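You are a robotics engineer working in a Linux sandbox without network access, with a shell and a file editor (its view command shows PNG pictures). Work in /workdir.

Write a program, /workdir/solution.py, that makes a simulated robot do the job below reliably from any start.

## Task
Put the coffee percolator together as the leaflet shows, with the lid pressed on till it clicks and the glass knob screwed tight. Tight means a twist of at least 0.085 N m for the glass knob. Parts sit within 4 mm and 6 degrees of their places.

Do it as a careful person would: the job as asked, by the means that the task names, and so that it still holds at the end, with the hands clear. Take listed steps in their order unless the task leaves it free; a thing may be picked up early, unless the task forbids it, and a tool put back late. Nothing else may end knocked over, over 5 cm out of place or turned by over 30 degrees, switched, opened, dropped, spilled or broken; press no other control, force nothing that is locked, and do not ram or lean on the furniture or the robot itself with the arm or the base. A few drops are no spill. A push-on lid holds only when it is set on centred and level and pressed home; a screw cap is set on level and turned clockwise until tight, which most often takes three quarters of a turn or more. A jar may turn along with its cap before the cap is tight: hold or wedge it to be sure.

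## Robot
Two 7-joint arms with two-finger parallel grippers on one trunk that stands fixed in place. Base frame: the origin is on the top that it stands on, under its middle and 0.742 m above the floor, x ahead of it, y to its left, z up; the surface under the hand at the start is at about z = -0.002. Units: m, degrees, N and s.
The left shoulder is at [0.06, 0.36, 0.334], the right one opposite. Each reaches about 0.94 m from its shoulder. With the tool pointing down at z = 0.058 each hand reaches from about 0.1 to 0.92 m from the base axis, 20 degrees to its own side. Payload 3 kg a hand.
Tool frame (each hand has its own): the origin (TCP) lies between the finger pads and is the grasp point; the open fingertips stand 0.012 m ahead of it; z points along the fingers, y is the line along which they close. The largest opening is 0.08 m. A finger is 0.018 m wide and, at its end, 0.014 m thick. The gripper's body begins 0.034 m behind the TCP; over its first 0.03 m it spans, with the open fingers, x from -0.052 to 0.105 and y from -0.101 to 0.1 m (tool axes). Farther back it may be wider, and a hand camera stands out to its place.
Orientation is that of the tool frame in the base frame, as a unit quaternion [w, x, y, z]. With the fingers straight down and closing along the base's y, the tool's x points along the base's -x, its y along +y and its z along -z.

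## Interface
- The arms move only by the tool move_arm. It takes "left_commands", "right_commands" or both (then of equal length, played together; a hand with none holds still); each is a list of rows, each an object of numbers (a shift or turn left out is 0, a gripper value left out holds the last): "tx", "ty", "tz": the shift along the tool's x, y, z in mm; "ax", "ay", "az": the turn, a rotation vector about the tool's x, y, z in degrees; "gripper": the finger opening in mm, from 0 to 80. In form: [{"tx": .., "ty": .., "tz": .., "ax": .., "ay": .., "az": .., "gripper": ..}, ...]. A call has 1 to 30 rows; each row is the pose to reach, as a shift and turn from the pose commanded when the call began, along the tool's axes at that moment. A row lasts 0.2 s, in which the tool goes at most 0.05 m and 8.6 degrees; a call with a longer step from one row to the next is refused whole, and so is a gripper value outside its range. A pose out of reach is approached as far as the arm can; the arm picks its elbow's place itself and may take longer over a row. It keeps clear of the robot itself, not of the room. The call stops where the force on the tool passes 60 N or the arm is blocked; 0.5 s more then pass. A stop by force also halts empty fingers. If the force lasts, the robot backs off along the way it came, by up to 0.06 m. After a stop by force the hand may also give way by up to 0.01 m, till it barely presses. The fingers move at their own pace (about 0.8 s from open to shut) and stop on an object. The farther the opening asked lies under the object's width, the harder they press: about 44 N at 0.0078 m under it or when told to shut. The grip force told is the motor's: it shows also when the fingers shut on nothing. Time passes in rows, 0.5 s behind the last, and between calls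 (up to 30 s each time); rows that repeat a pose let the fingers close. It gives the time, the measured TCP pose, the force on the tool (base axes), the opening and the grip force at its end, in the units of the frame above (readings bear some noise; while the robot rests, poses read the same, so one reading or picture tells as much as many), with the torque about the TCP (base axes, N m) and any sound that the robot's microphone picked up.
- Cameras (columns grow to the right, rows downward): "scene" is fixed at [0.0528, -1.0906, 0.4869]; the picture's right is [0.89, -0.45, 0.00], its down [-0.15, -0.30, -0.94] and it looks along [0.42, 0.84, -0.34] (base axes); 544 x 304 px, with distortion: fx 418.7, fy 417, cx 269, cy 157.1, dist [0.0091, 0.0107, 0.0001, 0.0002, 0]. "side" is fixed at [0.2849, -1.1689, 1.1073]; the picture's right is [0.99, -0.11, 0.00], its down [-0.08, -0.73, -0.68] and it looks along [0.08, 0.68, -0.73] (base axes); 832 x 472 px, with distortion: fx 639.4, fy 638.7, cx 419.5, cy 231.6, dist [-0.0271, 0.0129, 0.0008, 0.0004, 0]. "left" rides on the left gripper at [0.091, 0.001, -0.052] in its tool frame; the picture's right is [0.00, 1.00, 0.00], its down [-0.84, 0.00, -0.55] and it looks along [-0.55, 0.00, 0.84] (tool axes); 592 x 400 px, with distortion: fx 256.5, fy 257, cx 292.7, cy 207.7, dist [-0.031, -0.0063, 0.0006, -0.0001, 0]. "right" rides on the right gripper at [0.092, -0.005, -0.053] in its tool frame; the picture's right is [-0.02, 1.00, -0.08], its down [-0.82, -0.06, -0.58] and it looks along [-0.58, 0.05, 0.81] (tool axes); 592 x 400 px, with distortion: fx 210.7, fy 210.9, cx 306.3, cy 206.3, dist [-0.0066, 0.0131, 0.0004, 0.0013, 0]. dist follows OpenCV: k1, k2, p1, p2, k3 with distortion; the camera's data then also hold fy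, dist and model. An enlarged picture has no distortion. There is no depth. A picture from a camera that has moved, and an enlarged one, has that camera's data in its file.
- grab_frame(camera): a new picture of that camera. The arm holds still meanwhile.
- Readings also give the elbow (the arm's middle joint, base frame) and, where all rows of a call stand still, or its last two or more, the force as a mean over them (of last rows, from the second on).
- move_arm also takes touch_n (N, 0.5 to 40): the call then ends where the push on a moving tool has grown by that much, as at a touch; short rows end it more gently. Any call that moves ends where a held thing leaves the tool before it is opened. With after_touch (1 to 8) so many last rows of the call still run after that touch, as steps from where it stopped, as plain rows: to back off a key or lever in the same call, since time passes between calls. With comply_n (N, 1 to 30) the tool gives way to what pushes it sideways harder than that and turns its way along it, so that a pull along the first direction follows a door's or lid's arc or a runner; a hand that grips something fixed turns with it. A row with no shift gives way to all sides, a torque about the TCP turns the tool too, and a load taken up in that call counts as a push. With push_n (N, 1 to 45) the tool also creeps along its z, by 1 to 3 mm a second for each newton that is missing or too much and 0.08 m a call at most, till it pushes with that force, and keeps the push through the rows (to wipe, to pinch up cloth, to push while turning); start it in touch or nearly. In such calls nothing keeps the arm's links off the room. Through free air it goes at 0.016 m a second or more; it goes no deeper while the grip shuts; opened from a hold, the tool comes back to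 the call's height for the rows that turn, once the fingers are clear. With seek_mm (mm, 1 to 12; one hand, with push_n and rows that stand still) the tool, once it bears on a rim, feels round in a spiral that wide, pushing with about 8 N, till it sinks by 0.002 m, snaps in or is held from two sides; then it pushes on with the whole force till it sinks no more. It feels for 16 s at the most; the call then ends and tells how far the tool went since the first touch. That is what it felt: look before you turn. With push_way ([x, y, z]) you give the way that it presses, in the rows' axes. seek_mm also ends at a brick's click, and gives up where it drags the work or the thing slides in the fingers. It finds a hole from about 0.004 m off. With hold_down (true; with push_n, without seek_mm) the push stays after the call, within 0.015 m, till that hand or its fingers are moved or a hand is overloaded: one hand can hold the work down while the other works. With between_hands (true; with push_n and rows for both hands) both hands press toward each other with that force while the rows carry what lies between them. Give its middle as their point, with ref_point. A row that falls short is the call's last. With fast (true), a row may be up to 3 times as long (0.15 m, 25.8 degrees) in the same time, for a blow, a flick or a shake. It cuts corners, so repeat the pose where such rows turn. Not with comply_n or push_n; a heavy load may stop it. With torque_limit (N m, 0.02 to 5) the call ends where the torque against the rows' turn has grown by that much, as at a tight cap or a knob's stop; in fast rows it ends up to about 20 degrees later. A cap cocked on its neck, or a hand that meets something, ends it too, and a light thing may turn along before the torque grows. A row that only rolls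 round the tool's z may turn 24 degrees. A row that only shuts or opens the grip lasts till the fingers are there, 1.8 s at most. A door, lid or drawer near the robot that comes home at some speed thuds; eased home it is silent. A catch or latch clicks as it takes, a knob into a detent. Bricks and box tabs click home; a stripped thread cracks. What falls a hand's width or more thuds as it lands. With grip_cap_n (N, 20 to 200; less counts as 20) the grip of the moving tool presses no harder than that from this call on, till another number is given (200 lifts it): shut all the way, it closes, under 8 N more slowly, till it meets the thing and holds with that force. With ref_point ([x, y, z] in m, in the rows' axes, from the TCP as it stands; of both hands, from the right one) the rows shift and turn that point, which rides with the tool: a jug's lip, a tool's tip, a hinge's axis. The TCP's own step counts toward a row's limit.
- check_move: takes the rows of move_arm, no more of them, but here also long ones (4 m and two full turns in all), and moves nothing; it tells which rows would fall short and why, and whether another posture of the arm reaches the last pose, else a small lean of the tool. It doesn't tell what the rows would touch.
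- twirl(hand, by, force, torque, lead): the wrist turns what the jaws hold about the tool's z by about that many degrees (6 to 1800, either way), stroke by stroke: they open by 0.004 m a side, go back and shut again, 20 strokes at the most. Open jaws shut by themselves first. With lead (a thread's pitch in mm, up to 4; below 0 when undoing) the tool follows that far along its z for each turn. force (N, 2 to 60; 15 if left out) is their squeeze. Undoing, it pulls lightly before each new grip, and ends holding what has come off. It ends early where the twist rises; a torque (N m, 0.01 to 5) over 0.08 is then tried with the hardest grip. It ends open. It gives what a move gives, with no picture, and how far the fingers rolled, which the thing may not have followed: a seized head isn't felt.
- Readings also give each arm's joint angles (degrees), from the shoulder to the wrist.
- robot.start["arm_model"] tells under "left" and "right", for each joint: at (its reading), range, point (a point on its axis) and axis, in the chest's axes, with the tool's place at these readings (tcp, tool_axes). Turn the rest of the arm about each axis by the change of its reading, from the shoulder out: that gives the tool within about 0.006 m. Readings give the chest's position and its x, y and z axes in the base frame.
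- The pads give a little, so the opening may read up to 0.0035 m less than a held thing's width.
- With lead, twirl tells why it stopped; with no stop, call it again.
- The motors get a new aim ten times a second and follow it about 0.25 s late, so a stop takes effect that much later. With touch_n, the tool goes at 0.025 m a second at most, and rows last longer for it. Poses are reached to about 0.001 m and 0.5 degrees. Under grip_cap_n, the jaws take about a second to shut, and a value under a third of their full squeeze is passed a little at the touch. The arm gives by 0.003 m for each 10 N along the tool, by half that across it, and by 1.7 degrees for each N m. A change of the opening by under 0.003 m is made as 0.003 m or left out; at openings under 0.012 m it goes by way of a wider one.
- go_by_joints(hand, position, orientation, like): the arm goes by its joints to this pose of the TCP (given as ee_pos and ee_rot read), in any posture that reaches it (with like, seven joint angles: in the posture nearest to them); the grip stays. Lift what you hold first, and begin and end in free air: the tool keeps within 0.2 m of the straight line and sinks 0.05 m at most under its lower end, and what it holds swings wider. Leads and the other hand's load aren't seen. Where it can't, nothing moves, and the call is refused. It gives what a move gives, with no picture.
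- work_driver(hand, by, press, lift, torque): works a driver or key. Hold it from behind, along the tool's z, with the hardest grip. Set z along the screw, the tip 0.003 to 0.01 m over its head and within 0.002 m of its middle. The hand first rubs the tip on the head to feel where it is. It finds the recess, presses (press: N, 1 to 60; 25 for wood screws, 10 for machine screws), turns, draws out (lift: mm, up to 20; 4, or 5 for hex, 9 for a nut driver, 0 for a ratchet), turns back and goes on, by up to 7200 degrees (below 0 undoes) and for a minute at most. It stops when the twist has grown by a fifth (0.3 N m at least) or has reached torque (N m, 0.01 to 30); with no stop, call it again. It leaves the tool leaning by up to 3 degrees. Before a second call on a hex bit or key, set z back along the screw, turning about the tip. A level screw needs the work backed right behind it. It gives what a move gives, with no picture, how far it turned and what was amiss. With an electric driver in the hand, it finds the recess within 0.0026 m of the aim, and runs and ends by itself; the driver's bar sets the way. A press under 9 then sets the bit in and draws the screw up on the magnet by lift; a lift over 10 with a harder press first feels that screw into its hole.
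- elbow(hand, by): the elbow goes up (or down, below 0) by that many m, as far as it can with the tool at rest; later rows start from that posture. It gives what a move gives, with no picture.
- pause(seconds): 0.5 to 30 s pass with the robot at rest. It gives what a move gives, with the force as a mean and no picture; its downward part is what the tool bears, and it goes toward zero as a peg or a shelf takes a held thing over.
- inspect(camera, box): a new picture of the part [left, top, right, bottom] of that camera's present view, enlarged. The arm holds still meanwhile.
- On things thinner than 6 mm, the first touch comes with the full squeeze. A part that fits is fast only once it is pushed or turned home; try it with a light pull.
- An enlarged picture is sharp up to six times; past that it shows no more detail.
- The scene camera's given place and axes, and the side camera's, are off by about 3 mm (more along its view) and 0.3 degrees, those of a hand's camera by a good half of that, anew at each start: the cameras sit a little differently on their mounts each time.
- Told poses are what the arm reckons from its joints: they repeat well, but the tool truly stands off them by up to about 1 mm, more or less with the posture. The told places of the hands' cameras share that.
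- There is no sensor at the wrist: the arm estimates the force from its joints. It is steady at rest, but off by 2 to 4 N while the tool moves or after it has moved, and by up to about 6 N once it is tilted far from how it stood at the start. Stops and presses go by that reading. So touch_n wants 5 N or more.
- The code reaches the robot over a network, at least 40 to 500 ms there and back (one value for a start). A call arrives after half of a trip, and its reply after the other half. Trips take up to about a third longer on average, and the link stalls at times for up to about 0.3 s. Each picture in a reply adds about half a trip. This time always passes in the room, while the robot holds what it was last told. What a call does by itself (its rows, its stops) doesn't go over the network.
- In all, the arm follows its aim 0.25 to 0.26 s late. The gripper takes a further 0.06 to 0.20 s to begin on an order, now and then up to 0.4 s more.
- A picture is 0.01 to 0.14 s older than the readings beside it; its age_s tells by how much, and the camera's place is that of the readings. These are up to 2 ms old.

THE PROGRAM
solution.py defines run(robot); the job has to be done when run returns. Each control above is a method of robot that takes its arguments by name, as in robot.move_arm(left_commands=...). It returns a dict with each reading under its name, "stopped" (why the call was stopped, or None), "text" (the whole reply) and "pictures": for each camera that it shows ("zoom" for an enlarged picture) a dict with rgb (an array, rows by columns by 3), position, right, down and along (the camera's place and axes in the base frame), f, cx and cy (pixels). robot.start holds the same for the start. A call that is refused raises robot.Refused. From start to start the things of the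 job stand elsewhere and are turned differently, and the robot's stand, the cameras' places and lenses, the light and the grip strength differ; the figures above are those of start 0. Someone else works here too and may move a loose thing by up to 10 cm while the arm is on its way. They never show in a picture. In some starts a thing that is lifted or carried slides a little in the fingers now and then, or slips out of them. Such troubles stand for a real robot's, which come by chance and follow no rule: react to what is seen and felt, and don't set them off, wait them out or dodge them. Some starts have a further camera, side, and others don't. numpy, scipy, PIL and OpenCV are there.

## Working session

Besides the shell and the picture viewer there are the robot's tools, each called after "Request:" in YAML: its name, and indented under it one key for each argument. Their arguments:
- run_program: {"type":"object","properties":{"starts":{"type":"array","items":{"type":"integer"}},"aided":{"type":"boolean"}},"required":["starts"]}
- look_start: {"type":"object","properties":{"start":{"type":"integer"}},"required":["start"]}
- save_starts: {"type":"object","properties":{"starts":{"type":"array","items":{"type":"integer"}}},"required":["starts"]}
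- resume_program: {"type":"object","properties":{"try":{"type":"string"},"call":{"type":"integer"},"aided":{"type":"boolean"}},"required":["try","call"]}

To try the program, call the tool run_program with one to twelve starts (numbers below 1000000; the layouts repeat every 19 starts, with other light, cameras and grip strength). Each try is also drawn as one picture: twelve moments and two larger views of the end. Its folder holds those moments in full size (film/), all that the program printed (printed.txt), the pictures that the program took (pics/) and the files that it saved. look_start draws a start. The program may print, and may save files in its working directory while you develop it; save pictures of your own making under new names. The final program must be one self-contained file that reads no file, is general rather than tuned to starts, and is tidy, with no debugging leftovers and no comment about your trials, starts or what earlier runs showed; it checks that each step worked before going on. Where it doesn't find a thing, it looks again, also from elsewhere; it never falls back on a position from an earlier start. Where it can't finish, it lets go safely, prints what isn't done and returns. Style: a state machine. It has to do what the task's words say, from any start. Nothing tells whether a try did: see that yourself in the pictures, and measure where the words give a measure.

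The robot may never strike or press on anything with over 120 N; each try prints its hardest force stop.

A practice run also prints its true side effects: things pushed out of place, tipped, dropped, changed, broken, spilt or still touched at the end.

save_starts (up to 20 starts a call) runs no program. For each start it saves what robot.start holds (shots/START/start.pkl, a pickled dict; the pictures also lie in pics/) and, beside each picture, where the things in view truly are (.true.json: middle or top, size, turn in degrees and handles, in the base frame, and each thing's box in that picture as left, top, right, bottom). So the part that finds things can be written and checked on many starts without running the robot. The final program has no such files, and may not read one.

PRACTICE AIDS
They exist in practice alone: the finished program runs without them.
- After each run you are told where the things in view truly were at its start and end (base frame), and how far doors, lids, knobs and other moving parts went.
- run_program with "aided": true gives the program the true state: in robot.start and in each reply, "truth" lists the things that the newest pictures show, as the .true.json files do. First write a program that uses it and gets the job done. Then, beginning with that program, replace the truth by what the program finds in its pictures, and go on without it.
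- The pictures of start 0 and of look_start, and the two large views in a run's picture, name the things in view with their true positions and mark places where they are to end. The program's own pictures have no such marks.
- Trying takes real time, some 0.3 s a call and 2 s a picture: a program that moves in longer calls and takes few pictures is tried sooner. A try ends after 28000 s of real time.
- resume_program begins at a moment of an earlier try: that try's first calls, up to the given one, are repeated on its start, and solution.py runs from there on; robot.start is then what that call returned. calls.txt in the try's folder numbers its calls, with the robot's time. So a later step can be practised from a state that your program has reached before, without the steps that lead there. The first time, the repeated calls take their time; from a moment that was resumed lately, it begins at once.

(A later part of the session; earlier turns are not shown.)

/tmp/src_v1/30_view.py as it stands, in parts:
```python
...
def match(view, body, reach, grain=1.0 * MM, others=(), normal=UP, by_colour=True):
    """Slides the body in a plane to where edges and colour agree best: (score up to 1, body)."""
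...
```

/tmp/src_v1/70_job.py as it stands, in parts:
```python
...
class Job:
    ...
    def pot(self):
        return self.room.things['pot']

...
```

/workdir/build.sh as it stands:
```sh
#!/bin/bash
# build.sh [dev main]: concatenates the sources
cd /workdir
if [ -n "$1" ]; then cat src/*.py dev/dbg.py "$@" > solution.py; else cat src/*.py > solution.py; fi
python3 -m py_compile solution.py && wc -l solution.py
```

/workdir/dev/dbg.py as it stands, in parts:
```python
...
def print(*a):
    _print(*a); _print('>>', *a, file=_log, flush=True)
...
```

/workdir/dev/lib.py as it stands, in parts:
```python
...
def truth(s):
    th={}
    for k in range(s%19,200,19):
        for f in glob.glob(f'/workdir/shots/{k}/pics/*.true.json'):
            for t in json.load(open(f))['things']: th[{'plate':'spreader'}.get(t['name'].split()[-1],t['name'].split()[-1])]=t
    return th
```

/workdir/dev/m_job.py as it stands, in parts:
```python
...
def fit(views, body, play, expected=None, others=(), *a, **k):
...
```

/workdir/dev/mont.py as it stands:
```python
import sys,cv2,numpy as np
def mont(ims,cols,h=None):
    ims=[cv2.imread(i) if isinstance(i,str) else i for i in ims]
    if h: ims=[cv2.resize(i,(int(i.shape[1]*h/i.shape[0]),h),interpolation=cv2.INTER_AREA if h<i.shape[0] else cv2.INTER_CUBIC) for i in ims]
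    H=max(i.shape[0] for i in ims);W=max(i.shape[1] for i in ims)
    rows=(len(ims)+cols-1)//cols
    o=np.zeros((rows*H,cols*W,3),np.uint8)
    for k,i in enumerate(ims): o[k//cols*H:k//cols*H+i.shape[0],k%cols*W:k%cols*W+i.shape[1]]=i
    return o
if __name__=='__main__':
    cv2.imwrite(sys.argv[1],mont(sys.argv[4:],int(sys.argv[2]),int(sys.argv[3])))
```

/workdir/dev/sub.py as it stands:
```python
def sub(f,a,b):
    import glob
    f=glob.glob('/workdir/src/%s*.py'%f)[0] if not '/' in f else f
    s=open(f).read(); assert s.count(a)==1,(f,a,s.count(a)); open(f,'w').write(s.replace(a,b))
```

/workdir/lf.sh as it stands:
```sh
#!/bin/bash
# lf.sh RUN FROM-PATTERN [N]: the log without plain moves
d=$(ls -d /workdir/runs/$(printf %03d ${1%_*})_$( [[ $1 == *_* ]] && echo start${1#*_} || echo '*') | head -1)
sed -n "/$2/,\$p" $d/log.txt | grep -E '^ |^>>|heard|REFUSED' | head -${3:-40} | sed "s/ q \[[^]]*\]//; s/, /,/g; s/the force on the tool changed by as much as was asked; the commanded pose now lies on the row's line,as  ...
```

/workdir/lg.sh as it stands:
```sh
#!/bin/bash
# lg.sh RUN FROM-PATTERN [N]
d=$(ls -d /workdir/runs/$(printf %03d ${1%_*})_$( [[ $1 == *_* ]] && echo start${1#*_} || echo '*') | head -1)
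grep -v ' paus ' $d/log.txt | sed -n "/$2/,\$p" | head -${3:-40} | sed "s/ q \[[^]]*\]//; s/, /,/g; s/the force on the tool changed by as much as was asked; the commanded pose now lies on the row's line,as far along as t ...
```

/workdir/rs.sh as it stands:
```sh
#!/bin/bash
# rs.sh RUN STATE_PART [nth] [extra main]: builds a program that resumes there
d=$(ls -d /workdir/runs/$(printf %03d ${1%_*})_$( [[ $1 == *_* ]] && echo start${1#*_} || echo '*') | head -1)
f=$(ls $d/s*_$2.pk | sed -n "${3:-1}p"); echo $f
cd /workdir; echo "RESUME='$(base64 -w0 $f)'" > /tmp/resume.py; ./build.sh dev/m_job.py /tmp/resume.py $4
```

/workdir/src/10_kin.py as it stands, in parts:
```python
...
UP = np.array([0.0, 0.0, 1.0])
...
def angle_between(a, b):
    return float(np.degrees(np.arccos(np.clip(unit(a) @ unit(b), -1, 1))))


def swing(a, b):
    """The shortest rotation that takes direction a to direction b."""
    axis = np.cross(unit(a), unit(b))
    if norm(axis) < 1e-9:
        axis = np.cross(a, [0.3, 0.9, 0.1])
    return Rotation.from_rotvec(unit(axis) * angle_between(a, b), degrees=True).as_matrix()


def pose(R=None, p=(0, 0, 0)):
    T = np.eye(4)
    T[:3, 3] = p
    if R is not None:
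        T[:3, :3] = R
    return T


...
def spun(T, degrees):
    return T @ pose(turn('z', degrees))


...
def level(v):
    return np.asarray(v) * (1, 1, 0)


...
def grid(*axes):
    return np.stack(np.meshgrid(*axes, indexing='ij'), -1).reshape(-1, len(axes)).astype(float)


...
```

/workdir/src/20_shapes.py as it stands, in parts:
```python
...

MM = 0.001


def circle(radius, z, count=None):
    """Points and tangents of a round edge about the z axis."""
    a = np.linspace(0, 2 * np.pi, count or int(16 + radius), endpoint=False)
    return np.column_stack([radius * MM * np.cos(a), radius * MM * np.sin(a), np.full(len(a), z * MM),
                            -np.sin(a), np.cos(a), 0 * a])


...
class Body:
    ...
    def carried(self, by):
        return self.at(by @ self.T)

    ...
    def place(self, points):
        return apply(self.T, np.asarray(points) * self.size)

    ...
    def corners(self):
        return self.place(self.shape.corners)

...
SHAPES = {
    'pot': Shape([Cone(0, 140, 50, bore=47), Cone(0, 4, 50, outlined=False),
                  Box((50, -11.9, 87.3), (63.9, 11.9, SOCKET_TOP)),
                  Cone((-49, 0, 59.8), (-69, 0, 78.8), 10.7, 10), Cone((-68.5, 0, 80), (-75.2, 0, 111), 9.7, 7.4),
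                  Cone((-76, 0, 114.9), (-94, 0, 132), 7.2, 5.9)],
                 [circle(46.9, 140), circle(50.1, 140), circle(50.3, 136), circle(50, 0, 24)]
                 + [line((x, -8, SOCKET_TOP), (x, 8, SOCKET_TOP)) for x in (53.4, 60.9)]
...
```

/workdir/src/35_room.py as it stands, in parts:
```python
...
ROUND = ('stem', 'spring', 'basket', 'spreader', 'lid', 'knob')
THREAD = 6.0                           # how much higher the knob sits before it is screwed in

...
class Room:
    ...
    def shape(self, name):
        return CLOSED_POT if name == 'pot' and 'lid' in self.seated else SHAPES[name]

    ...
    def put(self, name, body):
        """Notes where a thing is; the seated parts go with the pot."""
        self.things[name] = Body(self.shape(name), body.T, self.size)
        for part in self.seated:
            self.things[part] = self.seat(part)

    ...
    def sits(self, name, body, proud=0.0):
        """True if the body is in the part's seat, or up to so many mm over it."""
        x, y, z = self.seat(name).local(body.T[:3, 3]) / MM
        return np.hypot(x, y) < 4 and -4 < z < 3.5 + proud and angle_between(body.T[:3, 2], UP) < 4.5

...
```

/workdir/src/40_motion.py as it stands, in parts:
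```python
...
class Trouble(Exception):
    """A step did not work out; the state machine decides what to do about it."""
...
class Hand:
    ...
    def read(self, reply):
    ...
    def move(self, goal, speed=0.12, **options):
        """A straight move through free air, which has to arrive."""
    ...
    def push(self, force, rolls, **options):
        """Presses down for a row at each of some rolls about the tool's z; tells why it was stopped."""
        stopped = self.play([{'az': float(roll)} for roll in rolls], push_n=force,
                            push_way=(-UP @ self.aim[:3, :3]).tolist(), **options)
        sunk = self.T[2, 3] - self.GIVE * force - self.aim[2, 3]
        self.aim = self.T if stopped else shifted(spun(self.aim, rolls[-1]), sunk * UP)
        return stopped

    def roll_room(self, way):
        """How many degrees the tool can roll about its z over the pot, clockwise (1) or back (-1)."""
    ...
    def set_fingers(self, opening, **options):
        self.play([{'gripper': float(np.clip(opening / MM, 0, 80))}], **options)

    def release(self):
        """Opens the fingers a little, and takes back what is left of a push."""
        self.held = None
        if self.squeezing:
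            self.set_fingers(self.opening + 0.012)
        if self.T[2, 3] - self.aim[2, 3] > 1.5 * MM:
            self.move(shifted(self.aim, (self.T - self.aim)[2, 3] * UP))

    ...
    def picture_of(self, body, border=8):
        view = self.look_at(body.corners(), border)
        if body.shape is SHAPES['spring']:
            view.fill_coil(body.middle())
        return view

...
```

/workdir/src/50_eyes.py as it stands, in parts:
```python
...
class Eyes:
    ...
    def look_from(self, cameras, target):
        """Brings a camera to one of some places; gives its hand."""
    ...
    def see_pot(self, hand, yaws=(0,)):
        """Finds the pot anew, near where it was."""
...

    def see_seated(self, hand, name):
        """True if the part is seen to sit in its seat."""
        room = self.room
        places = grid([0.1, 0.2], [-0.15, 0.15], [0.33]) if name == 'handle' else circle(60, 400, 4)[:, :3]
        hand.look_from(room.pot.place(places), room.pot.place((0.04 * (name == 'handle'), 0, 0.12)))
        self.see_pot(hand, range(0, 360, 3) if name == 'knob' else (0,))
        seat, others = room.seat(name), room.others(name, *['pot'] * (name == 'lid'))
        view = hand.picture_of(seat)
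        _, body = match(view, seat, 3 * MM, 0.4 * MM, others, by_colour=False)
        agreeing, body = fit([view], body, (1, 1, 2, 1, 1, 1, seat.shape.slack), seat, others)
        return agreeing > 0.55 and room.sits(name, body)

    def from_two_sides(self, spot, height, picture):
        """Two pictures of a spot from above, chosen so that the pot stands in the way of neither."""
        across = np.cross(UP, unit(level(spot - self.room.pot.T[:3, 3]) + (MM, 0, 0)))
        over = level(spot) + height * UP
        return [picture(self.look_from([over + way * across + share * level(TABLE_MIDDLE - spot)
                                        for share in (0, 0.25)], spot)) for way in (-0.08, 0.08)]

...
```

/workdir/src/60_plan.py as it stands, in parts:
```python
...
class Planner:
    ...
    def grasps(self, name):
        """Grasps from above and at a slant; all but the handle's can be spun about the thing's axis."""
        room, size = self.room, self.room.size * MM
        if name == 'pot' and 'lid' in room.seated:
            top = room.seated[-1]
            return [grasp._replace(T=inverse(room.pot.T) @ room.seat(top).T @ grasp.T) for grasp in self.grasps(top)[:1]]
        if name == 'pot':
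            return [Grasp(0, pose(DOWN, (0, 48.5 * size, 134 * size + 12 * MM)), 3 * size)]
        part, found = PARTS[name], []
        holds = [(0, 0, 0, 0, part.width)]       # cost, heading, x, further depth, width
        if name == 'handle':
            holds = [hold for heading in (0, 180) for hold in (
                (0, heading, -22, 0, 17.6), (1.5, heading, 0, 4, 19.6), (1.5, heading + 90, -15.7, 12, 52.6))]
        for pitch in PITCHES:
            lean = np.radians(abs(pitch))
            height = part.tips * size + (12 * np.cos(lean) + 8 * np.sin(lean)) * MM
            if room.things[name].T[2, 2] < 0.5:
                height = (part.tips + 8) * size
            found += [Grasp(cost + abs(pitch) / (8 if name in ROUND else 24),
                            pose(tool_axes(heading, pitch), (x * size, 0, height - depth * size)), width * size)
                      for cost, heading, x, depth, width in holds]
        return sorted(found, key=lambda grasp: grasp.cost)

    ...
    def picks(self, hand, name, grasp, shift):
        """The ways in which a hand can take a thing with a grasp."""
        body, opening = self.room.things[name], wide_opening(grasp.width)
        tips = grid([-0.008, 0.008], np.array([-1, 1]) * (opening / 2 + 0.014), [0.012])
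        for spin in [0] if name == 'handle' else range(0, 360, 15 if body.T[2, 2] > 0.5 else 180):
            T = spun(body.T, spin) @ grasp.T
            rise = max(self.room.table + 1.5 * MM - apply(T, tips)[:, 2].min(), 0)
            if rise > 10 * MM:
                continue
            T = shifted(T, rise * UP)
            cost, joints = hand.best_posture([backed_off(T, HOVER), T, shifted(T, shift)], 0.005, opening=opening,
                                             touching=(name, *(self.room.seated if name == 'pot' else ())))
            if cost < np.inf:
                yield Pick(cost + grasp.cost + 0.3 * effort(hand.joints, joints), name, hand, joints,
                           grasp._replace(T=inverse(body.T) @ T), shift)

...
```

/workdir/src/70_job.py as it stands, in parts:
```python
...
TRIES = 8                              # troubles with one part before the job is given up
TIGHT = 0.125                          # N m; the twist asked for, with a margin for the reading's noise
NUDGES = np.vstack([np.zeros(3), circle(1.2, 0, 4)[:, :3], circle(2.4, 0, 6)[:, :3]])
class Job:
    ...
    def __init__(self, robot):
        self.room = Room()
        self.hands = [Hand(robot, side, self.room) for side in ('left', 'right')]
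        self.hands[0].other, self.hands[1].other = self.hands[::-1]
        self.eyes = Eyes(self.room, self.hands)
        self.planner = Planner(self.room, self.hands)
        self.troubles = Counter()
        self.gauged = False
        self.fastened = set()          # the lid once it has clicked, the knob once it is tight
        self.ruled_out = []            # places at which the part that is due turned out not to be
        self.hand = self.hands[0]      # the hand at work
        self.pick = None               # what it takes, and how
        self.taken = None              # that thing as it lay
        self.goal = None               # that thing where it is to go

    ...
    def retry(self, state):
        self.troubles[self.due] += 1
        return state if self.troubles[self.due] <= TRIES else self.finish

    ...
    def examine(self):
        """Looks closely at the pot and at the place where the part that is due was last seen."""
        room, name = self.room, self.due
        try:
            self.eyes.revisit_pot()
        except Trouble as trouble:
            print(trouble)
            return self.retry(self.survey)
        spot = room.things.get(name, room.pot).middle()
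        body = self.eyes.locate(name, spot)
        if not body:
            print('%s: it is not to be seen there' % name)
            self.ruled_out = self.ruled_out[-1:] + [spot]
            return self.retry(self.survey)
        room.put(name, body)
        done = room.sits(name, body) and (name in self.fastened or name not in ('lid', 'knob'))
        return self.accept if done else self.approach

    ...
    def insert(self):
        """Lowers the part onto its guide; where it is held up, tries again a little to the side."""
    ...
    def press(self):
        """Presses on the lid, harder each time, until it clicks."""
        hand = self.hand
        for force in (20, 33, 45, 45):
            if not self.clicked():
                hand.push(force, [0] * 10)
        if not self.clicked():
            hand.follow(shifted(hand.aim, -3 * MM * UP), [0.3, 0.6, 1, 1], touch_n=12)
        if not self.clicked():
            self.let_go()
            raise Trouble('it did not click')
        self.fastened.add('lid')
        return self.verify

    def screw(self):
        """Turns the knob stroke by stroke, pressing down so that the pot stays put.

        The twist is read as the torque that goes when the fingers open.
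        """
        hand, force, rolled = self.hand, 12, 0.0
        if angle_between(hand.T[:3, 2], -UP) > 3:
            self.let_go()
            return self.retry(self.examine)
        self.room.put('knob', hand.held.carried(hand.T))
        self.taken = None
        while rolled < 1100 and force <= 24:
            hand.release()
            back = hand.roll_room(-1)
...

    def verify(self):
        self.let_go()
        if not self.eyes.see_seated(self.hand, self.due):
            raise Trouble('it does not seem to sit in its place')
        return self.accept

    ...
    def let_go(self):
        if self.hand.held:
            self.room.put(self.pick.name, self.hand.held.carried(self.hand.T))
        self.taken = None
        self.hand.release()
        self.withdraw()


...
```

```bash
cd /workdir && W=170 ./lg.sh 24_5 "take knob" 95 | sed "s/'push_way': \[[^]]*\]//"
```

```text
== take knob call 198
 fit take knob v60 ag 0.96 at [472.3 40.4 -8.3] d [-0.4 -0.4 -0.4] tilt 0.0 yaw 2.4 s 0.965
200 move l t 263.6 [0.4728,0.0407,0.0485] F [-0.5,2.0,0.7] Mz 0.04 op 0.0499 0.1 
201 move l t 265.6 [0.4727,0.0408,0.0158] F [-0.5,0.7,0.7] Mz 0.12 op 0.0499 0.1 {'touch_n': 9} 
 fit take knob v61 ag 0.93 at [471.8 39.5 -10. ] d [-0.5 -0.9 -1.7] tilt 0.0 yaw 2.4 s 0.979
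203 move l t 266.5 [0.4716,0.04,0.0118] F [-1.6,1.2,1.2] Mz 0.15 op 0.0499 0.0 {'touch_n': 9} 
204 move l t 268.4 [0.4719,0.0398,0.0121] F [-1.7,1.2,1.1] Mz 0.14 op 0.0334 24.6 {'grip_cap_n': 30} 
205 move l t 270.0 [0.4713,0.0402,0.0819] F [-1.9,0.9,-1.6] Mz 0.04 op 0.0334 24.1 
== carry knob call 205
206 go_b l t 271.4 [0.466,-0.0276,0.214] F [-0.3,1.4,-1.5] Mz 0.09 op 0.0334 24.6 dq1.0 
== insert knob call 207
 fit see_held knob v62 ag 0.95 at [465.7 -27.2 191.9] d [-0.2 -0.6 0.3] tilt 1.5 yaw 5.3 s 0.981
 fit see_pot closed v63 ag 0.88 at [365.5 -35.2 -10.8] d [ 0.1 -0. 0.3] tilt 0.0 yaw -75.0 s 0.978
 fit see_seat lid v64 ag 0.95 at [365.5 -35.4 119.3] d [ 0.1 -0.2 0. ] tilt 0.2 yaw -75.0 s 0.978
211 move l t 274.8 [0.3655,-0.0342,0.1984] F [0.3,0.4,-1.4] Mz 0.1 op 0.0334 24.6 
212 move l t 275.6 [0.3659,-0.0345,0.1831] F [0.0,0.7,0.3] Mz 0.23 op 0.0334 24.8 
213 move l t 277.7 [0.3661,-0.035,0.1716] F [0.4,0.4,1.6] Mz 0.25 op 0.0334 24.9 {'touch_n': 6} ["stopped in row 7 (left hand): TOUCH"]
214 move l t 278.9 [0.3661,-0.0351,0.1716] F [0.4,0.2,1.5] Mz 0.26 op 0.0334 25.1 {'touch_n': 6} ["stopped in row 2 (left hand): TOUCH"]
 height knob 164.2
== screw knob call 214
215 move l t 279.9 [0.3661,-0.0351,0.1715] F [0.1,0.3,1.1] Mz 0.26 op 0.0455 0.1 
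216 move l t 282.1 [0.3659,-0.0351,0.1716] F [-1.3,1.2,0.1] Mz 0.18 op 0.0455 0.0 
217 move l t 283.8 [0.3658,-0.0349,0.1713] F [-0.4,0.8,0.5] Mz 0.15 op 0.0332 42.0 {'grip_cap_n': 200} 
218 move l t 285.1 [0.3662,-0.0355,0.1713] F [-0.9,3.8,11.4] Mz 0.06 op 0.0332 41.6 {'push_n': 12,'push_way': [0.022144873835531605,-0.00936773502072931,0.999710883257450
219 move l t 287.0 [0.366,-0.0353,0.1712] F [-1.8,2.1,0.4] Mz 0.13 op 0.0332 42.3 {'push_n': 12,
220 move l t 289.0 [0.3668,-0.0365,0.171] F [-1.9,1.8,11.7] Mz 0.27 op 0.0332 41.6 {'push_n': 12,'push_way': [0.023127724660036455,-0.016285439336738473,0.999599866355362
221 move l t 290.4 [0.3666,-0.0364,0.1709] F [-0.8,0.6,-0.6] Mz 0.28 op 0.0414 0.1 
>> screw True 27 -0.01 12 170.9
222 move l t 291.1 [0.3663,-0.0353,0.1701] F [-1.2,-0.5,-0.4] Mz 0.2 op 0.0414 0.0 
223 move l t 292.4 [0.3661,-0.0352,0.1697] F [-0.3,1.6,-0.5] Mz 0.11 op 0.0414 0.1 
224 move l t 293.4 [0.366,-0.0354,0.1698] F [-0.5,1.5,-0.1] Mz 0.11 op 0.033 42.3 {'grip_cap_n': 200} 
225 move l t 294.7 [0.3668,-0.0364,0.17] F [-2.2,2.1,13.0] Mz 0.19 op 0.033 42.3 {'push_n': 14,
226 move l t 300.7 [0.3676,-0.0375,0.169] F [-1.0,1.7,0.9] Mz 0.2 op 0.033 42.1 {'push_n': 14,,
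227 move l t 302.7 [0.3683,-0.0384,0.1688] F [-3.7,2.0,14.9] Mz 0.21 op 0.033 41.9 {'push_n': 14,'push_way': [0.006579243477017157,-0.010988076746505088,0.999917984499070
228 move l t 304.1 [0.3683,-0.0382,0.1686] F [-1.1,1.2,-0.5] Mz 0.19 op 0.0409 0.0 
>> screw True 128 0.02 14 168.6
229 move l t 304.9 [0.3678,-0.037,0.1672] F [-0.9,-0.4,0.3] Mz 0.05 op 0.0409 0.1 
230 move l t 306.6 [0.3675,-0.0375,0.167] F [-0.1,0.7,-0.5] Mz 0.1 op 0.0409 0.1 
231 move l t 307.6 [0.3675,-0.0378,0.1674] F [0.3,1.0,-0.6] Mz 0.09 op 0.0334 41.8 {'grip_cap_n': 200} 
232 move l t 309.0 [0.3681,-0.0386,0.1673] F [-2.0,4.0,16.6] Mz 0.16 op 0.0332 41.3 {'push_n': 16,'push_way': [0.006292254125259476,0.010966326338456237,0.999920070417961
233 move l t 310.6 [0.3681,-0.0384,0.1672] F [-0.7,1.9,0.7] Mz 0.39 op 0.0332 42.3 {'push_n': 16,'push_way': [0.006292254125259476,0.010966326338456237,0.9999200704179617
234 move l t 312.6 [0.369,-0.0397,0.167] F [-2.6,1.2,16.7] Mz 0.34 op 0.0332 41.8 {'push_n': 16,}
235 move l t 314.4 [0.369,-0.0395,0.167] F [0.4,0.7,-0.8] Mz 0.35 op 0.0414 0.0 
>> screw True 156 -0.01 16 167.0
236 move l t 315.2 [0.3687,-0.0383,0.1649] F [0.1,0.2,0.4] Mz 0.26 op 0.0414 0.0 
237 move l t 316.2 [0.3684,-0.0386,0.1647] F [-0.9,0.9,0.8] Mz 0.06 op 0.0414 0.0 
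238 move l t 317.2 [0.3683,-0.0386,0.1647] F [-0.7,0.3,0.9] Mz 0.12 op 0.0332 41.7 {'grip_cap_n': 200} 
239 move l t 318.5 [0.369,-0.0395,0.1648] F [-3.6,1.7,18.1] Mz 0.16 op 0.0332 41.8 {'push_n': 18,'push_way': [0.0031962569360935657,0.012407569336085809,0.999917914713387
240 move l t 319.6 [0.3688,-0.0396,0.1648] F [-0.3,1.7,2.2] Mz 0.17 op 0.0332 41.9 {'push_n': 18,'push_way': [0.0031962569360935657,0.012407569336085809,0.999917914713387
241 move l t 321.5 [0.3697,-0.0409,0.1646] F [-4.1,2.2,17.5] Mz 0.25 op 0.0332 41.5 {'push_n': 18,'push_way': [0.009590655915205153,0.008253728087292581,0.999919944441442
242 move l t 323.4 [0.3698,-0.0407,0.1646] F [-1.0,1.1,-0.1] Mz 0.18 op 0.0411 0.0 
>> screw True 172 0.07 18 164.6
243 move l t 324.2 [0.3692,-0.0393,0.1637] F [-0.6,0.7,-0.1] Mz 0.24 op 0.0411 0.1 
244 move l t 325.2 [0.369,-0.0395,0.1638] F [-0.7,1.0,0.4] Mz 0.36 op 0.0411 0.1 
245 move l t 326.3 [0.3689,-0.0396,0.1638] F [-1.0,0.9,0.5] Mz 0.42 op 0.0341 42.2 {'grip_cap_n': 200} 
246 move l t 327.7 [0.3703,-0.0411,0.1638] F [-1.9,4.4,19.9] Mz 0.34 op 0.0341 42.5 {'push_n': 20,'push_way': [0.008348623378725425,0.009508164696881373,0.999919944441442
247 move l t 331.7 [0.371,-0.0418,0.1634] F [-0.2,0.3,0.6] Mz 0.4 op 0.0341 42.4 {'push_n': 20,,
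248 move l t 333.8 [0.3729,-0.0442,0.1633] F [-1.1,-0.5,17.8] Mz 0.44 op 0.0341 41.8 {'push_n': 20,'push_way': [0.023232539566574128,0.009415513579836712,0.99968574922788
249 move l t 335.6 [0.3726,-0.044,0.1631] F [-1.3,0.1,-0.6] Mz 0.17 op 0.042 0.1 
>> screw True 248 0.27 20 163.1
== verify knob call 249
250 move l t 336.4 [0.3711,-0.0422,0.1612] F [-0.8,-1.4,0.7] Mz 0.34 op 0.042 0.0 
251 move l t 337.8 [0.3696,-0.0406,0.2205] F [-0.9,1.4,-1.0] Mz 0.16 op 0.042 0.0 
252 go_b l t 339.4 [0.3576,-0.0187,0.3047] F [-0.9,0.1,-1.5] Mz 0.02 op 0.042 0.2 dq3.6 
 fit see_pot closed v65 ag 0.89 at [372.4 -44.3 -10.7] d [-0.3 1.5 0.1] tilt 0.0 yaw -152.3 s 0.978
 fit see_seated knob v66 ag 1.00 at [372.5 -44.2 143.7] d [ 0.1 0.1 -0.1] tilt 0.4 yaw -152.3 s 0.976
 seated knob True true ([0.372,-0.044,0.165],-154.0,0)
== accept knob call 255
== approach handle call 255
256 move l t 343.9 [0.3576,-0.0186,0.3043] F [-0.7,0.1,-1.7] Mz 0.02 op 0.0319 0.1 
257 go_b l t 347.3 [0.222,-0.1948,0.143] F [0.3,0.7,0.8] Mz 0.08 op 0.0319 0.1 dq1.3 
== take handle call 258
 fit take handle v67 ag 0.89 at [ 225.8 -188.7 -10.3] d [-0.4 -0.5 -0.4] tilt 0.0 yaw 70.9 s 0.976
260 move l t 349.6 [0.2217,-0.2003,0.1186] F [-0.6,1.0,0.8] Mz 0.23 op 0.0319 0.0 
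261 move l t 351.6 [0.219,-0.2078,0.0863] F [-0.1,0.4,1.0] Mz 0.16 op 0.0319 0.1 {'touch_n': 9} 
 fit take handle v68 ag 0.80 at [ 225.8 -188.8 -10. ] d [-0. -0.1 0.3] tilt 0.0 yaw 70.8 s 0.976
263 move l t 352.5 [0.2185,-0.2085,0.0848] F [-0.1,0.8,0.4] Mz 0.26 op 0.0319 0.1 {'touch_n': 9} 
264 move l t 354.4 [0.2185,-0.2085,0.0847] F [-0.3,0.9,0.5] Mz 0.27 op 0.0174 25.6 {'grip_cap_n': 30} 
265 move l t 355.9 [0.2185,-0.2079,0.1551] F [0.1,-1.6,-1.8] Mz 0.11 op 0.0174 25.1 
== carry handle call 265
266 go_b l t 360.2 [0.3182,-0.1164,0.2072] F [-2.4,1.6,0.0] Mz 0.39 op 0.0174 25.6 dq1.5 
== insert handle call 267
 fit see_held handle v69 ag 1.00 at [ 300.1 -126. 112.7] d [0. 0.4 0.1] tilt 0.2 yaw -152.6 s 0.975
 fit see_pot closed v70 ag 0.82 at [373.4 -43.5 -10.6] d [ 0.4 -0.3 0.1] tilt 0.0 yaw -152.9 s 0.978
 fit see_seat closed v71 ag 0.98 at [373.3 -43.5 -10.6] d [ 0. -0.2 -0. ] tilt 0.0 yaw -150.2 s 0.978
271 move l t 363.1 [0.3097,-0.0795,0.1908] F [-0.9,0.2,0.9] Mz 0.14 op 0.0174 25.8 
272 move l t 363.9 [0.3098,-0.0799,0.1762] F [-1.9,1.2,1.0] Mz 0.29 op 0.0174 25.1 
273 move l t 368.6 [0.3101,-0.0803,0.1127] F [-0.6,0.1,1.3] Mz 0.36 op 0.0174 25.0 {'touch_n': 6} ["stopped in row 13 (left hand): TOUCH"]
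274 move l t 369.7 [0.3101,-0.0802,0.1127] F [-0.6,0.3,1.1] Mz 0.36 op 0.0174 25.4 {'touch_n': 6} ["stopped in row 3 (left hand): TOUCH"]
 height handle 29.4
== verify handle call 274
275 move l t 370.7 [0.3101,-0.0802,0.1126] F [-0.6,0.5,0.5] Mz 0.37 op 0.0293 0.1 
276 move l t 372.0 [0.2964,-0.0873,0.1705] F [-1.4,1.3,-1.2] Mz 0.1 op 0.0293 0.1 
277 go_b l t 374.5 [0.3835,-0.1424,0.26] F [-1.0,1.2,0.0] Mz 0.12 op 0.0293 0.1 dq0.6 
 fit see_pot closed v72 ag 0.83 at [372.6 -43.5 -10.9] d [-0.1 -0.1 -0.2] tilt 0.0 yaw -150.1 s 0.978
```

View /workdir/runs/024_start5/film.png

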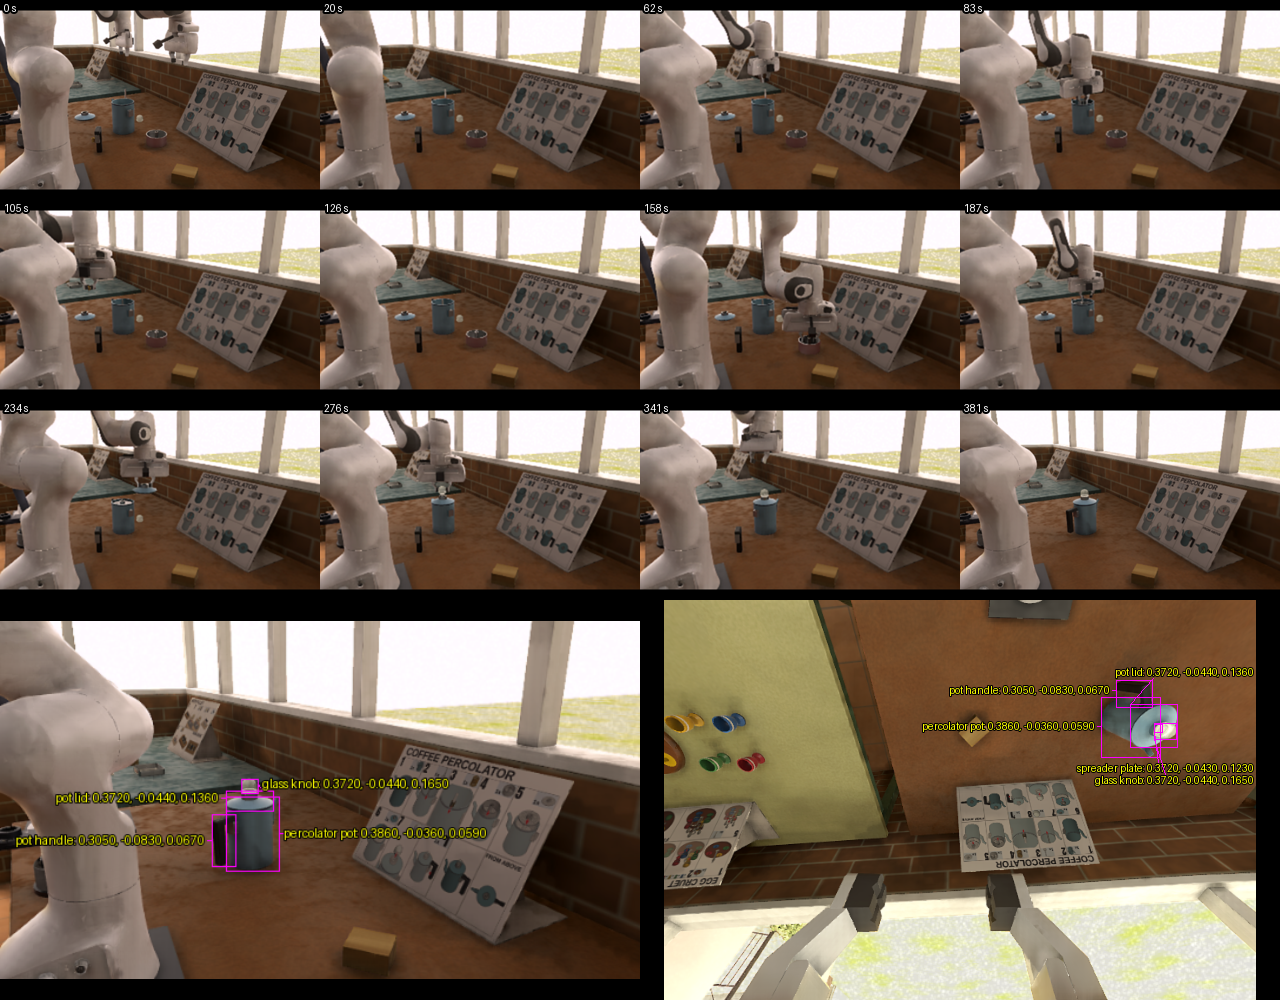

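```bash
cd /workdir && ./lf.sh 24_5 "approach basket" 14; echo; ./lf.sh 24_5 "verify handle" 6;  ./lf.sh 24_3 "verify knob" 16; W=120 ./lg.sh 24_3 "screw knob" 50 | sed "s/'push_way.*//" | tail -28
```

```text
 take basket v34 ag 0.01 at [449.6 -201.5 -8.6] d [0.4 -0.8 -0.1] yaw 2.1 s 0.978
>> basket: the basket is not where it was
 see_pot pot v35 ag 0.98 at [366.1 -37.8 -11.2] d [-0.2 -0.2 0.] yaw -74.6 s 0.978
 search basket v36..37 1 score 0.71 (([469.,-281., 11.]),'tilt 0 yaw 1') cpu 0
 search basket v38..39 1 score 0.70 (([469.,-281., 12.]),'tilt 0 yaw 7') cpu 0
 locate basket v39 ag 0.97 at [468.7 -280.9 -9.2] d [0. -0. 0.6] yaw 6.9 s 0.974
 locate basket (([469.,-281., 12.]),0) true ([0.469,-0.281,0.016],36.0,0)
 take basket v40 ag 0.95 at [468.7 -280.9 -9.8] d [0.2 0.7 -0.5] yaw 6.9 s 0.974
 take basket v41 ag 0.96 at [468.5 -281. -9.3] d [-0.2 -0.1 0.4] yaw 6.9 s 0.971
 see_held basket v42 ag 0.97 at [448. -95. 174.5] d [-0. -0.1 -0.2] tilt 0.1 yaw 25.4 s 0.972
 see_pot pot v43 ag 0.97 at [365.4 -37.5 -10.9] d [0.1 0.3 0.3] yaw -74.6 s 0.978
 see_seat stem v44 ag 1.00 at [364.4 -37.2 -6.9] d [-1. 0.3 0.1] tilt 0.1 yaw -74.6 s 0.978
 height basket 87.2
 see_pot pot v45 ag 1.00 at [365.8 -37.5 -11.2] d [0.4 -0. -0.2] yaw -74.7 s 0.978

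 see_pot closed v72 ag 0.83 at [372.6 -43.5 -10.9] d [-0.1 -0.1 -0.2] yaw -150.1 s 0.978
 see_seated handle v73 ag 0.88 at [293.4 -89.4 16.9] d [2.3 0.8 0.9] tilt 2.0 yaw -150.2 s 0.981
 seated handle True true ([0.305,-0.083,0.067],-150.0,2)
>> The percolator is put together.
 see_pot closed v59 ag 0.99 at [280.7 -92.6 -3.9] d [-0.2 0.7 -0.3] yaw -124.4 s 1.002
 see_seated knob v60 ag 0.95 at [280.8 -92.5 154.] d [0.2 0.1 -0.4] tilt 0.5 yaw -124.4 s 0.995
 seated knob True true ([0.281,-0.092,0.173],178.0,0)
 take handle v61 ag 0.94 at [519. -96.4 -3.4] d [0.7 -0.3 0.2] yaw -2.2 s 1.003
 take handle v62 ag 0.91 at [518.9 -96.5 -3.1] d [-0.1 -0.1 0.2] yaw -2.4 s 1.001
 see_held handle v63 ag 0.97 at [186.7 -171.8 121.] d [0.4 0.9 0.3] tilt 0.7 yaw -124.3 s 1.003
 see_pot closed v64 ag 0.98 at [281.9 -91.7 -3.7] d [-0.6 -0.3 0.2] yaw -124.6 s 1.002
 see_seat closed v65 ag 0.99 at [281.8 -91.8 -3.6] d [-0.1 -0.1 0.] yaw -124.6 s 1.002
 height handle 29.2
 see_pot closed v66 ag 0.78 at [281.1 -91.5 -3.6] d [-0. 0.7 -0.] yaw -124.5 s 1.002
 see_seated handle v67 ag 0.94 at [228.5 -169.3 25.6] d [1.8 1.5 1.7] tilt 2.1 yaw -123.9 s 1.007
 seated handle True true ([0.236,-0.158,0.076],-124.0,2)
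>> The percolator is put together.
209 move l t 307.9 [0.2758,-0.0849,0.1777] F [-0.9,-1.5,0.9] Mz -0.14 op 0.042 0.1 
210 move l t 310.0 [0.2765,-0.0844,0.1773] F [-0.6,-0.5,1.3] Mz -0.14 op 0.042 0.1 
211 move l t 311.7 [0.2767,-0.0845,0.1773] F [0.0,-0.7,1.6] Mz -0.14 op 0.0337 49.1 {'grip_cap_n': 200} 
212 move l t 313.1 [0.2768,-0.0848,0.1773] F [-2.1,3.0,11.3] Mz -0.15 op 0.0337 49.5 {'push_n': 12,
213 move l t 318.1 [0.2769,-0.0858,0.1763] F [-1.4,-0.7,2.1] Mz -0.03 op 0.0337 49.0 {'push_n': 12,
214 move l t 320.1 [0.2773,-0.0862,0.1762] F [-2.4,-0.6,9.8] Mz -0.18 op 0.0337 49.1 {'push_n': 12,
215 move l t 322.0 [0.2773,-0.0861,0.1762] F [-1.5,-0.5,0.0] Mz -0.18 op 0.0417 0.1 
>> screw True 486 0.0 12 176.2
216 move l t 322.8 [0.2773,-0.0861,0.1762] F [-1.5,-0.4,0.0] Mz -0.18 op 0.0417 0.0 
217 move l t 324.4 [0.2771,-0.0856,0.1761] F [-1.6,-2.0,0.7] Mz -0.17 op 0.0417 0.0 
218 move l t 325.4 [0.277,-0.0856,0.1762] F [-3.1,-1.5,1.1] Mz -0.16 op 0.0335 49.2 {'grip_cap_n': 200} 
219 move l t 326.8 [0.2773,-0.0862,0.1761] F [-3.0,2.6,15.2] Mz -0.15 op 0.0335 48.2 {'push_n': 14,
220 move l t 330.9 [0.2774,-0.0872,0.1759] F [-1.4,-0.1,2.6] Mz -0.06 op 0.0333 48.9 {'push_n': 14,
221 move l t 332.9 [0.2786,-0.0882,0.1757] F [-5.1,-0.6,11.0] Mz 0.0 op 0.0333 48.9 {'push_n': 14,
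222 move l t 334.8 [0.2786,-0.088,0.1757] F [-3.5,-0.6,-0.3] Mz -0.07 op 0.0415 0.1 
>> screw True 577 0.07 14 175.7
223 move l t 335.6 [0.278,-0.0868,0.1756] F [-2.9,-0.4,-0.3] Mz -0.06 op 0.0415 0.1 
224 move l t 337.2 [0.2777,-0.0872,0.1756] F [-0.6,-0.7,0.7] Mz -0.12 op 0.0415 0.0 
225 move l t 338.4 [0.2778,-0.0872,0.1758] F [-0.3,-1.8,0.7] Mz -0.14 op 0.0333 48.7 {'grip_cap_n': 200} 
226 move l t 339.8 [0.278,-0.088,0.1759] F [-0.9,-0.1,14.2] Mz -0.18 op 0.0333 48.7 {'push_n': 16,
227 move l t 341.7 [0.2781,-0.0878,0.1758] F [-1.4,0.5,-0.1] Mz -0.11 op 0.0333 49.2 {'push_n': 16,
228 move l t 343.7 [0.2786,-0.0889,0.1757] F [-1.4,1.3,15.6] Mz -0.09 op 0.0333 48.9 {'push_n': 16,
229 move l t 345.6 [0.2786,-0.0889,0.1757] F [-0.5,-1.1,-1.0] Mz -0.12 op 0.0413 0.2 
>> screw True 607 0.03 16 175.7
230 move l t 346.4 [0.2778,-0.0877,0.1744] F [-0.3,-1.8,0.0] Mz -0.19 op 0.0413 0.0 
231 move l t 347.4 [0.2781,-0.0881,0.1744] F [-2.4,1.0,0.6] Mz -0.05 op 0.0413 0.1 
232 move l t 348.4 [0.2779,-0.0882,0.1745] F [-1.9,1.0,1.2] Mz -0.03 op 0.0342 48.7 {'grip_cap_n': 200} 
233 move l t 349.8 [0.2781,-0.089,0.1745] F [-3.9,5.1,17.2] Mz -0.06 op 0.0342 48.9 {'push_n': 18,
```

```bash
cd /workdir/dev && python3 -c "
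from lib import *
import collections
A=collections.defaultdict(list)
for s in range(19):
    t=truth(s)
    if 'lid' not in t: continue
    k=t['lid']['size'][0]/0.104
    for n in t:
        if n in SHAPES and n not in('leaflet',): A[n].append(np.array(t[n]['size'])/k*1000)
for n in A: print(n,np.mean(A[n],0).round(2),len(A[n]))
print(truth(3)['pot'],truth(5)['pot'])
"; grep -h "fit gauge" ../runs/024_start*/log.txt
```

```text
pot [160.56 100.02 140.05] 19
stem [ 56.01  56.01 145.99] 19
spring [13.53 13.53 18.05] 19
basket [83.93 83.93 51.92] 19
spreader [83.93 83.93 15.1 ] 19
handle [ 52.95  20.45 101.44] 19
lid [104.   104.    33.05] 19
knob [36.04 36.04 34.04] 17
block [69.92 60.16 33.97] 10
{'name': 'percolator pot', 'centre': [0.279, -0.068, 0.067], 'size': [0.16, 0.1, 0.14], 'yaw': -102.0, 'tilt': 0, 'foot_top_z': [-0.002, 0.137]} {'name': 'percolator pot', 'centre': [0.361, -0.023, 0.059], 'size': [0.157, 0.098, 0.137], 'yaw': -75.0, 'tilt': 0, 'foot_top_z': [-0.01, 0.127], 'box': [-16, 9, 93, 125]}
   fit gauge pot v19 ag 0.98 at [276.  -84.6  -2.3] d [ 0.3  0.  -1.2] tilt 0.0 yaw -101.6 s 1.000
   fit gauge pot v20 ag 1.00 at [276.1 -84.1  -2.6] d [ 0.1 -0.4 -1.5] tilt 0.0 yaw -101.7 s 1.000
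   fit gauge pot v19 ag 0.98 at [276.  -84.6  -3.2] d [0.1 0.2 0. ] tilt 0.0 yaw -101.6 s 1.002
   fit gauge pot v20 ag 1.00 at [276.1 -84.1  -3.2] d [-0. -0. -0.] tilt 0.0 yaw -101.7 s 1.002
   fit gauge pot v19 ag 0.98 at [276.  -84.6  -3.2] d [0.1 0.2 0. ] tilt 0.0 yaw -101.6 s 1.002
   fit gauge pot v20 ag 1.00 at [276.1 -84.1  -3.2] d [0. 0. 0.] tilt 0.0 yaw -101.7 s 1.002
   fit gauge pot v19 ag 0.97 at [365.2 -37.4  -6.5] d [-0. -0.  1.] tilt 0.0 yaw -74.6 s 0.970
   fit gauge pot v20 ag 0.99 at [365.4 -38.   -8.2] d [-0.   0.2 -0.7] tilt 0.0 yaw -74.6 s 0.970
   fit gauge pot v19 ag 0.97 at [365.2 -37.4 -11.1] d [ 0.2 -0.3  0. ] tilt 0.0 yaw -74.6 s 0.978
   fit gauge pot v20 ag 0.99 at [365.5 -38.  -11.1] d [ 0.  0. -0.] tilt 0.0 yaw -74.6 s 0.978
   fit gauge pot v19 ag 0.97 at [365.2 -37.4 -11.1] d [ 0.2 -0.3  0. ] tilt 0.0 yaw -74.6 s 0.978
   fit gauge pot v20 ag 0.99 at [365.5 -38.  -11.1] d [ 0.  0. -0.] tilt 0.0 yaw -74.6 s 0.978
```

```bash
cd /workdir && python3 - <<'EOF'
import sys; sys.path.insert(0,'dev')
from sub import sub
s=open('src/70_job.py').read()
a=s.index("        hand, force, rolled = self.hand, 12, 0.0"); b=s.index("    def verify(self)")
s=s[:a]+'''        hand, force, rolled = self.hand, 12.0, 0.0
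        if angle_between(hand.T[:3, 2], -UP) > 4:
            self.let_go()
            return self.retry(self.examine)
        self.room.put('knob', hand.held.carried(hand.T))
        self.taken = None
        over_collar = (self.room.things['lid'].corners()[:, 2].max() + FINGERTIP + 5.5 * MM) * UP
        while rolled < 2 * THREAD_TURN and force < 30:
            grip = pose(swing(hand.T[:3, 2], -UP) @ hand.T[:3, :3], level(hand.T[:3, 3]) + over_collar)
            hand.release()
            hand.move(spun(grip, -hand.roll_room(-1)))
            hand.set_fingers(0, grip_cap_n=200)
            stroke, before = min(hand.roll_room(1) - 12, max(THREAD_TURN - 60 - rolled, 35)), hand.joints[6]
            if stroke < 15 or abs(hand.opening - hand.grip) > 3 * MM:
                raise Trouble('the hand cannot turn it')
            hand.push(force, [0] * 4)
            stopped = hand.push(force, np.arange(5, stroke + 1, 5), torque_limit=0.17)
            if stopped:
                hand.push(force, [0, 0, 0, 3, 6, 9, 12])
            rolled += abs(hand.joints[6] - before)
            twist = hand.torque[2]
            hand.set_fingers(hand.opening + 8 * MM)
            twist -= hand.torque[2]
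            print('screw', bool(stopped), round(rolled), round(twist, 2), force, round(hand.T[2, 3] / MM, 1))
            if twist > TIGHT:
                self.fastened['knob'] += 1
                return self.verify
            force += 3 if twist > TIGHT / 2 else 0.7
        raise Trouble('it does not get tight')

'''+s[b:]
open('src/70_job.py','w').write(s)
sub('70',"TIGHT = 0.125 ","TIGHT = 0.15  ")
sub('70',"self.fastened = set()          # the lid once it has clicked, the knob once it is tight","self.fastened = Counter()      # how often the lid has clicked and the knob has been felt to be tight")
sub('70',"self.fastened.add('lid')","self.fastened['lid'] += 1")
sub('70',"(name in self.fastened or name not in ('lid', 'knob'))","self.fastened[name] >= {'lid': 1, 'knob': 2}.get(name, 0)")
sub('35',"THREAD = 6.0                           # how much higher the knob sits before it is screwed in","THREAD, THREAD_TURN = 6.0, 630         # how far the knob sinks (mm) and turns (degrees) as it is screwed in")
sub('20',"[circle(46.9, 140), circle(50.1, 140), circle(50.3, 136),","[circle(47.1, 140), circle(50.3, 140), circle(50.5, 136),")
sub('20',"MM = 0.001\n","MM = 0.001\nFINGERTIP = 12 * MM                    # how far the fingers reach beyond the tool's point\n")
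sub('60',"134 * size + 12 * MM","134 * size + FINGERTIP")
sub('60',"(12 * np.cos(lean) + 8 * np.sin(lean)) * MM","FINGERTIP * np.cos(lean) + 8 * MM * np.sin(lean)")
sub('60',"(opening / 2 + 0.014), [0.012])","(opening / 2 + 0.014), [FINGERTIP])")
s=open('src/50_eyes.py').read()
a=s.index("    def see_seated("); b=s.index("    def from_two_sides")
s=s[:a]+'''    def see_seated(self, hand, name):
        """True if the part is seen to sit in its seat: from above, or from the side where the pot does not hide it."""
        room = self.room
        places = {'knob': circle(170, 310, 6)[:, :3], 'handle': grid([0.1, 0.2], [-0.15, 0.15], [0.33])}
        hand.look_from(room.pot.place(places.get(name, circle(60, 400, 4)[:, :3])),
                       room.pot.place((0.04 * (name == 'handle'), 0, 0.12)))
        self.see_pot(hand, range(0, 360, 3) if name == 'knob' else (0,))
        seat, others = room.seat(name), room.others(name, *['pot'] * (name == 'lid'))
        view = hand.picture_of(seat)
        _, body = match(view, seat, 5 * MM, 0.4 * MM, others, by_colour=False)
        aside, proud = (0.1, -2) if name == 'knob' else (1, 0)
        agreeing, body = fit([view], body, (aside, aside, 2, 1, 1, 1, seat.shape.slack), seat, others)
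        return agreeing > 0.55 and room.sits(name, body, proud)

'''+s[b:]
open('src/50_eyes.py','w').write(s)
EOF
./rs.sh 24_5 screw_knob
```

```text
/workdir/runs/024_start5/s214_screw_knob.pk
2007 solution.py
```

Request:
resume_program:
  try: "024_start5"
  call: 214
  aided: true

```text
start 5: the program crashed; ended at 401 s after 61 calls; force stops 0; side effects: the hand isn't clear of perc lid; picture: runs/025_start5/film.png
truly, at the start (base frame, m): percolator pot middle [0.361, -0.023, 0.059], turned -75.0 degrees; pump stem middle [0.438, 0.156, 0.062], turned 177.0 degrees; brass spring middle [0.22, -0.096, -0.001], turned -19.0 degrees; coffee basket middle [0.447, -0.212, 0.016], turned 36.0 degrees; spreader plate middle [0.475, 0.248, -0.002], turned 85.0 degrees; pot handle middle [0.221, -0.204, 0.04], turned 71.0 degrees; pot lid middle [0.234, 0.201, 0.007], turned 95.0 degrees; glass knob middle [0.472, 0.039, 0.007], turned 93.0 degrees; leaflet middle [0.696, -0.31, 0.117], turned -85.0 degrees; handle block middle [0.423, -0.471, 0.007], turned 135.0 degrees
truly, at the end (base frame, m): percolator pot middle [0.381, -0.04, 0.059], turned -87.0 degrees; pump stem middle [0.381, -0.056, 0.066], turned 149.0 degrees; brass spring middle [0.38, -0.056, 0.066], turned -26.0 degrees; coffee basket middle [0.381, -0.055, 0.1], turned 43.0 degrees; spreader plate middle [0.381, -0.054, 0.123], turned 39.0 degrees; pot handle middle [0.221, -0.204, 0.04], turned 71.0 degrees; pot lid middle [0.382, -0.056, 0.136], turned 47.0 degrees; glass knob middle [0.382, -0.056, 0.161], turned 142.0 degrees; leaflet middle [0.696, -0.31, 0.117], turned -85.0 degrees; handle block middle [0.423, -0.471, 0.007], turned 135.0 degrees
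screw True 60 -0.05 12.0 167.7
screw True 129 -0.02 12.7 166.1
screw True 271 0.02 13.399999999999999 165.3
screw True 402 -0.01 14.099999999999998 166.3
screw True 479 -0.13 14.799999999999997 165.4
screw False 567 -0.04 15.499999999999996 166.2
screw False 601 -0.03 16.199999999999996 167.9
screw True 637 0.08 16.899999999999995 168.3
screw True 662 0.15 19.899999999999995 168.0
Traceback (most recent call last):
  File "solution.py", line 2004, in run
    (experiment(job, robot) if 'experiment' in globals() else job.run())
                                                              ~~~~~~~^^
  File "solution.py", line 1574, in run
    state = state()
  File "solution.py", line 1995, in g
    return f()
  File "solution.py", line 1995, in g
    return f()
  File "solution.py", line 1801, in screw
    self.fastened['knob'] += 1
    ~~~~~~~~~~~~~^^^^^^^^
TypeError: 'set' object is not subscriptable
```

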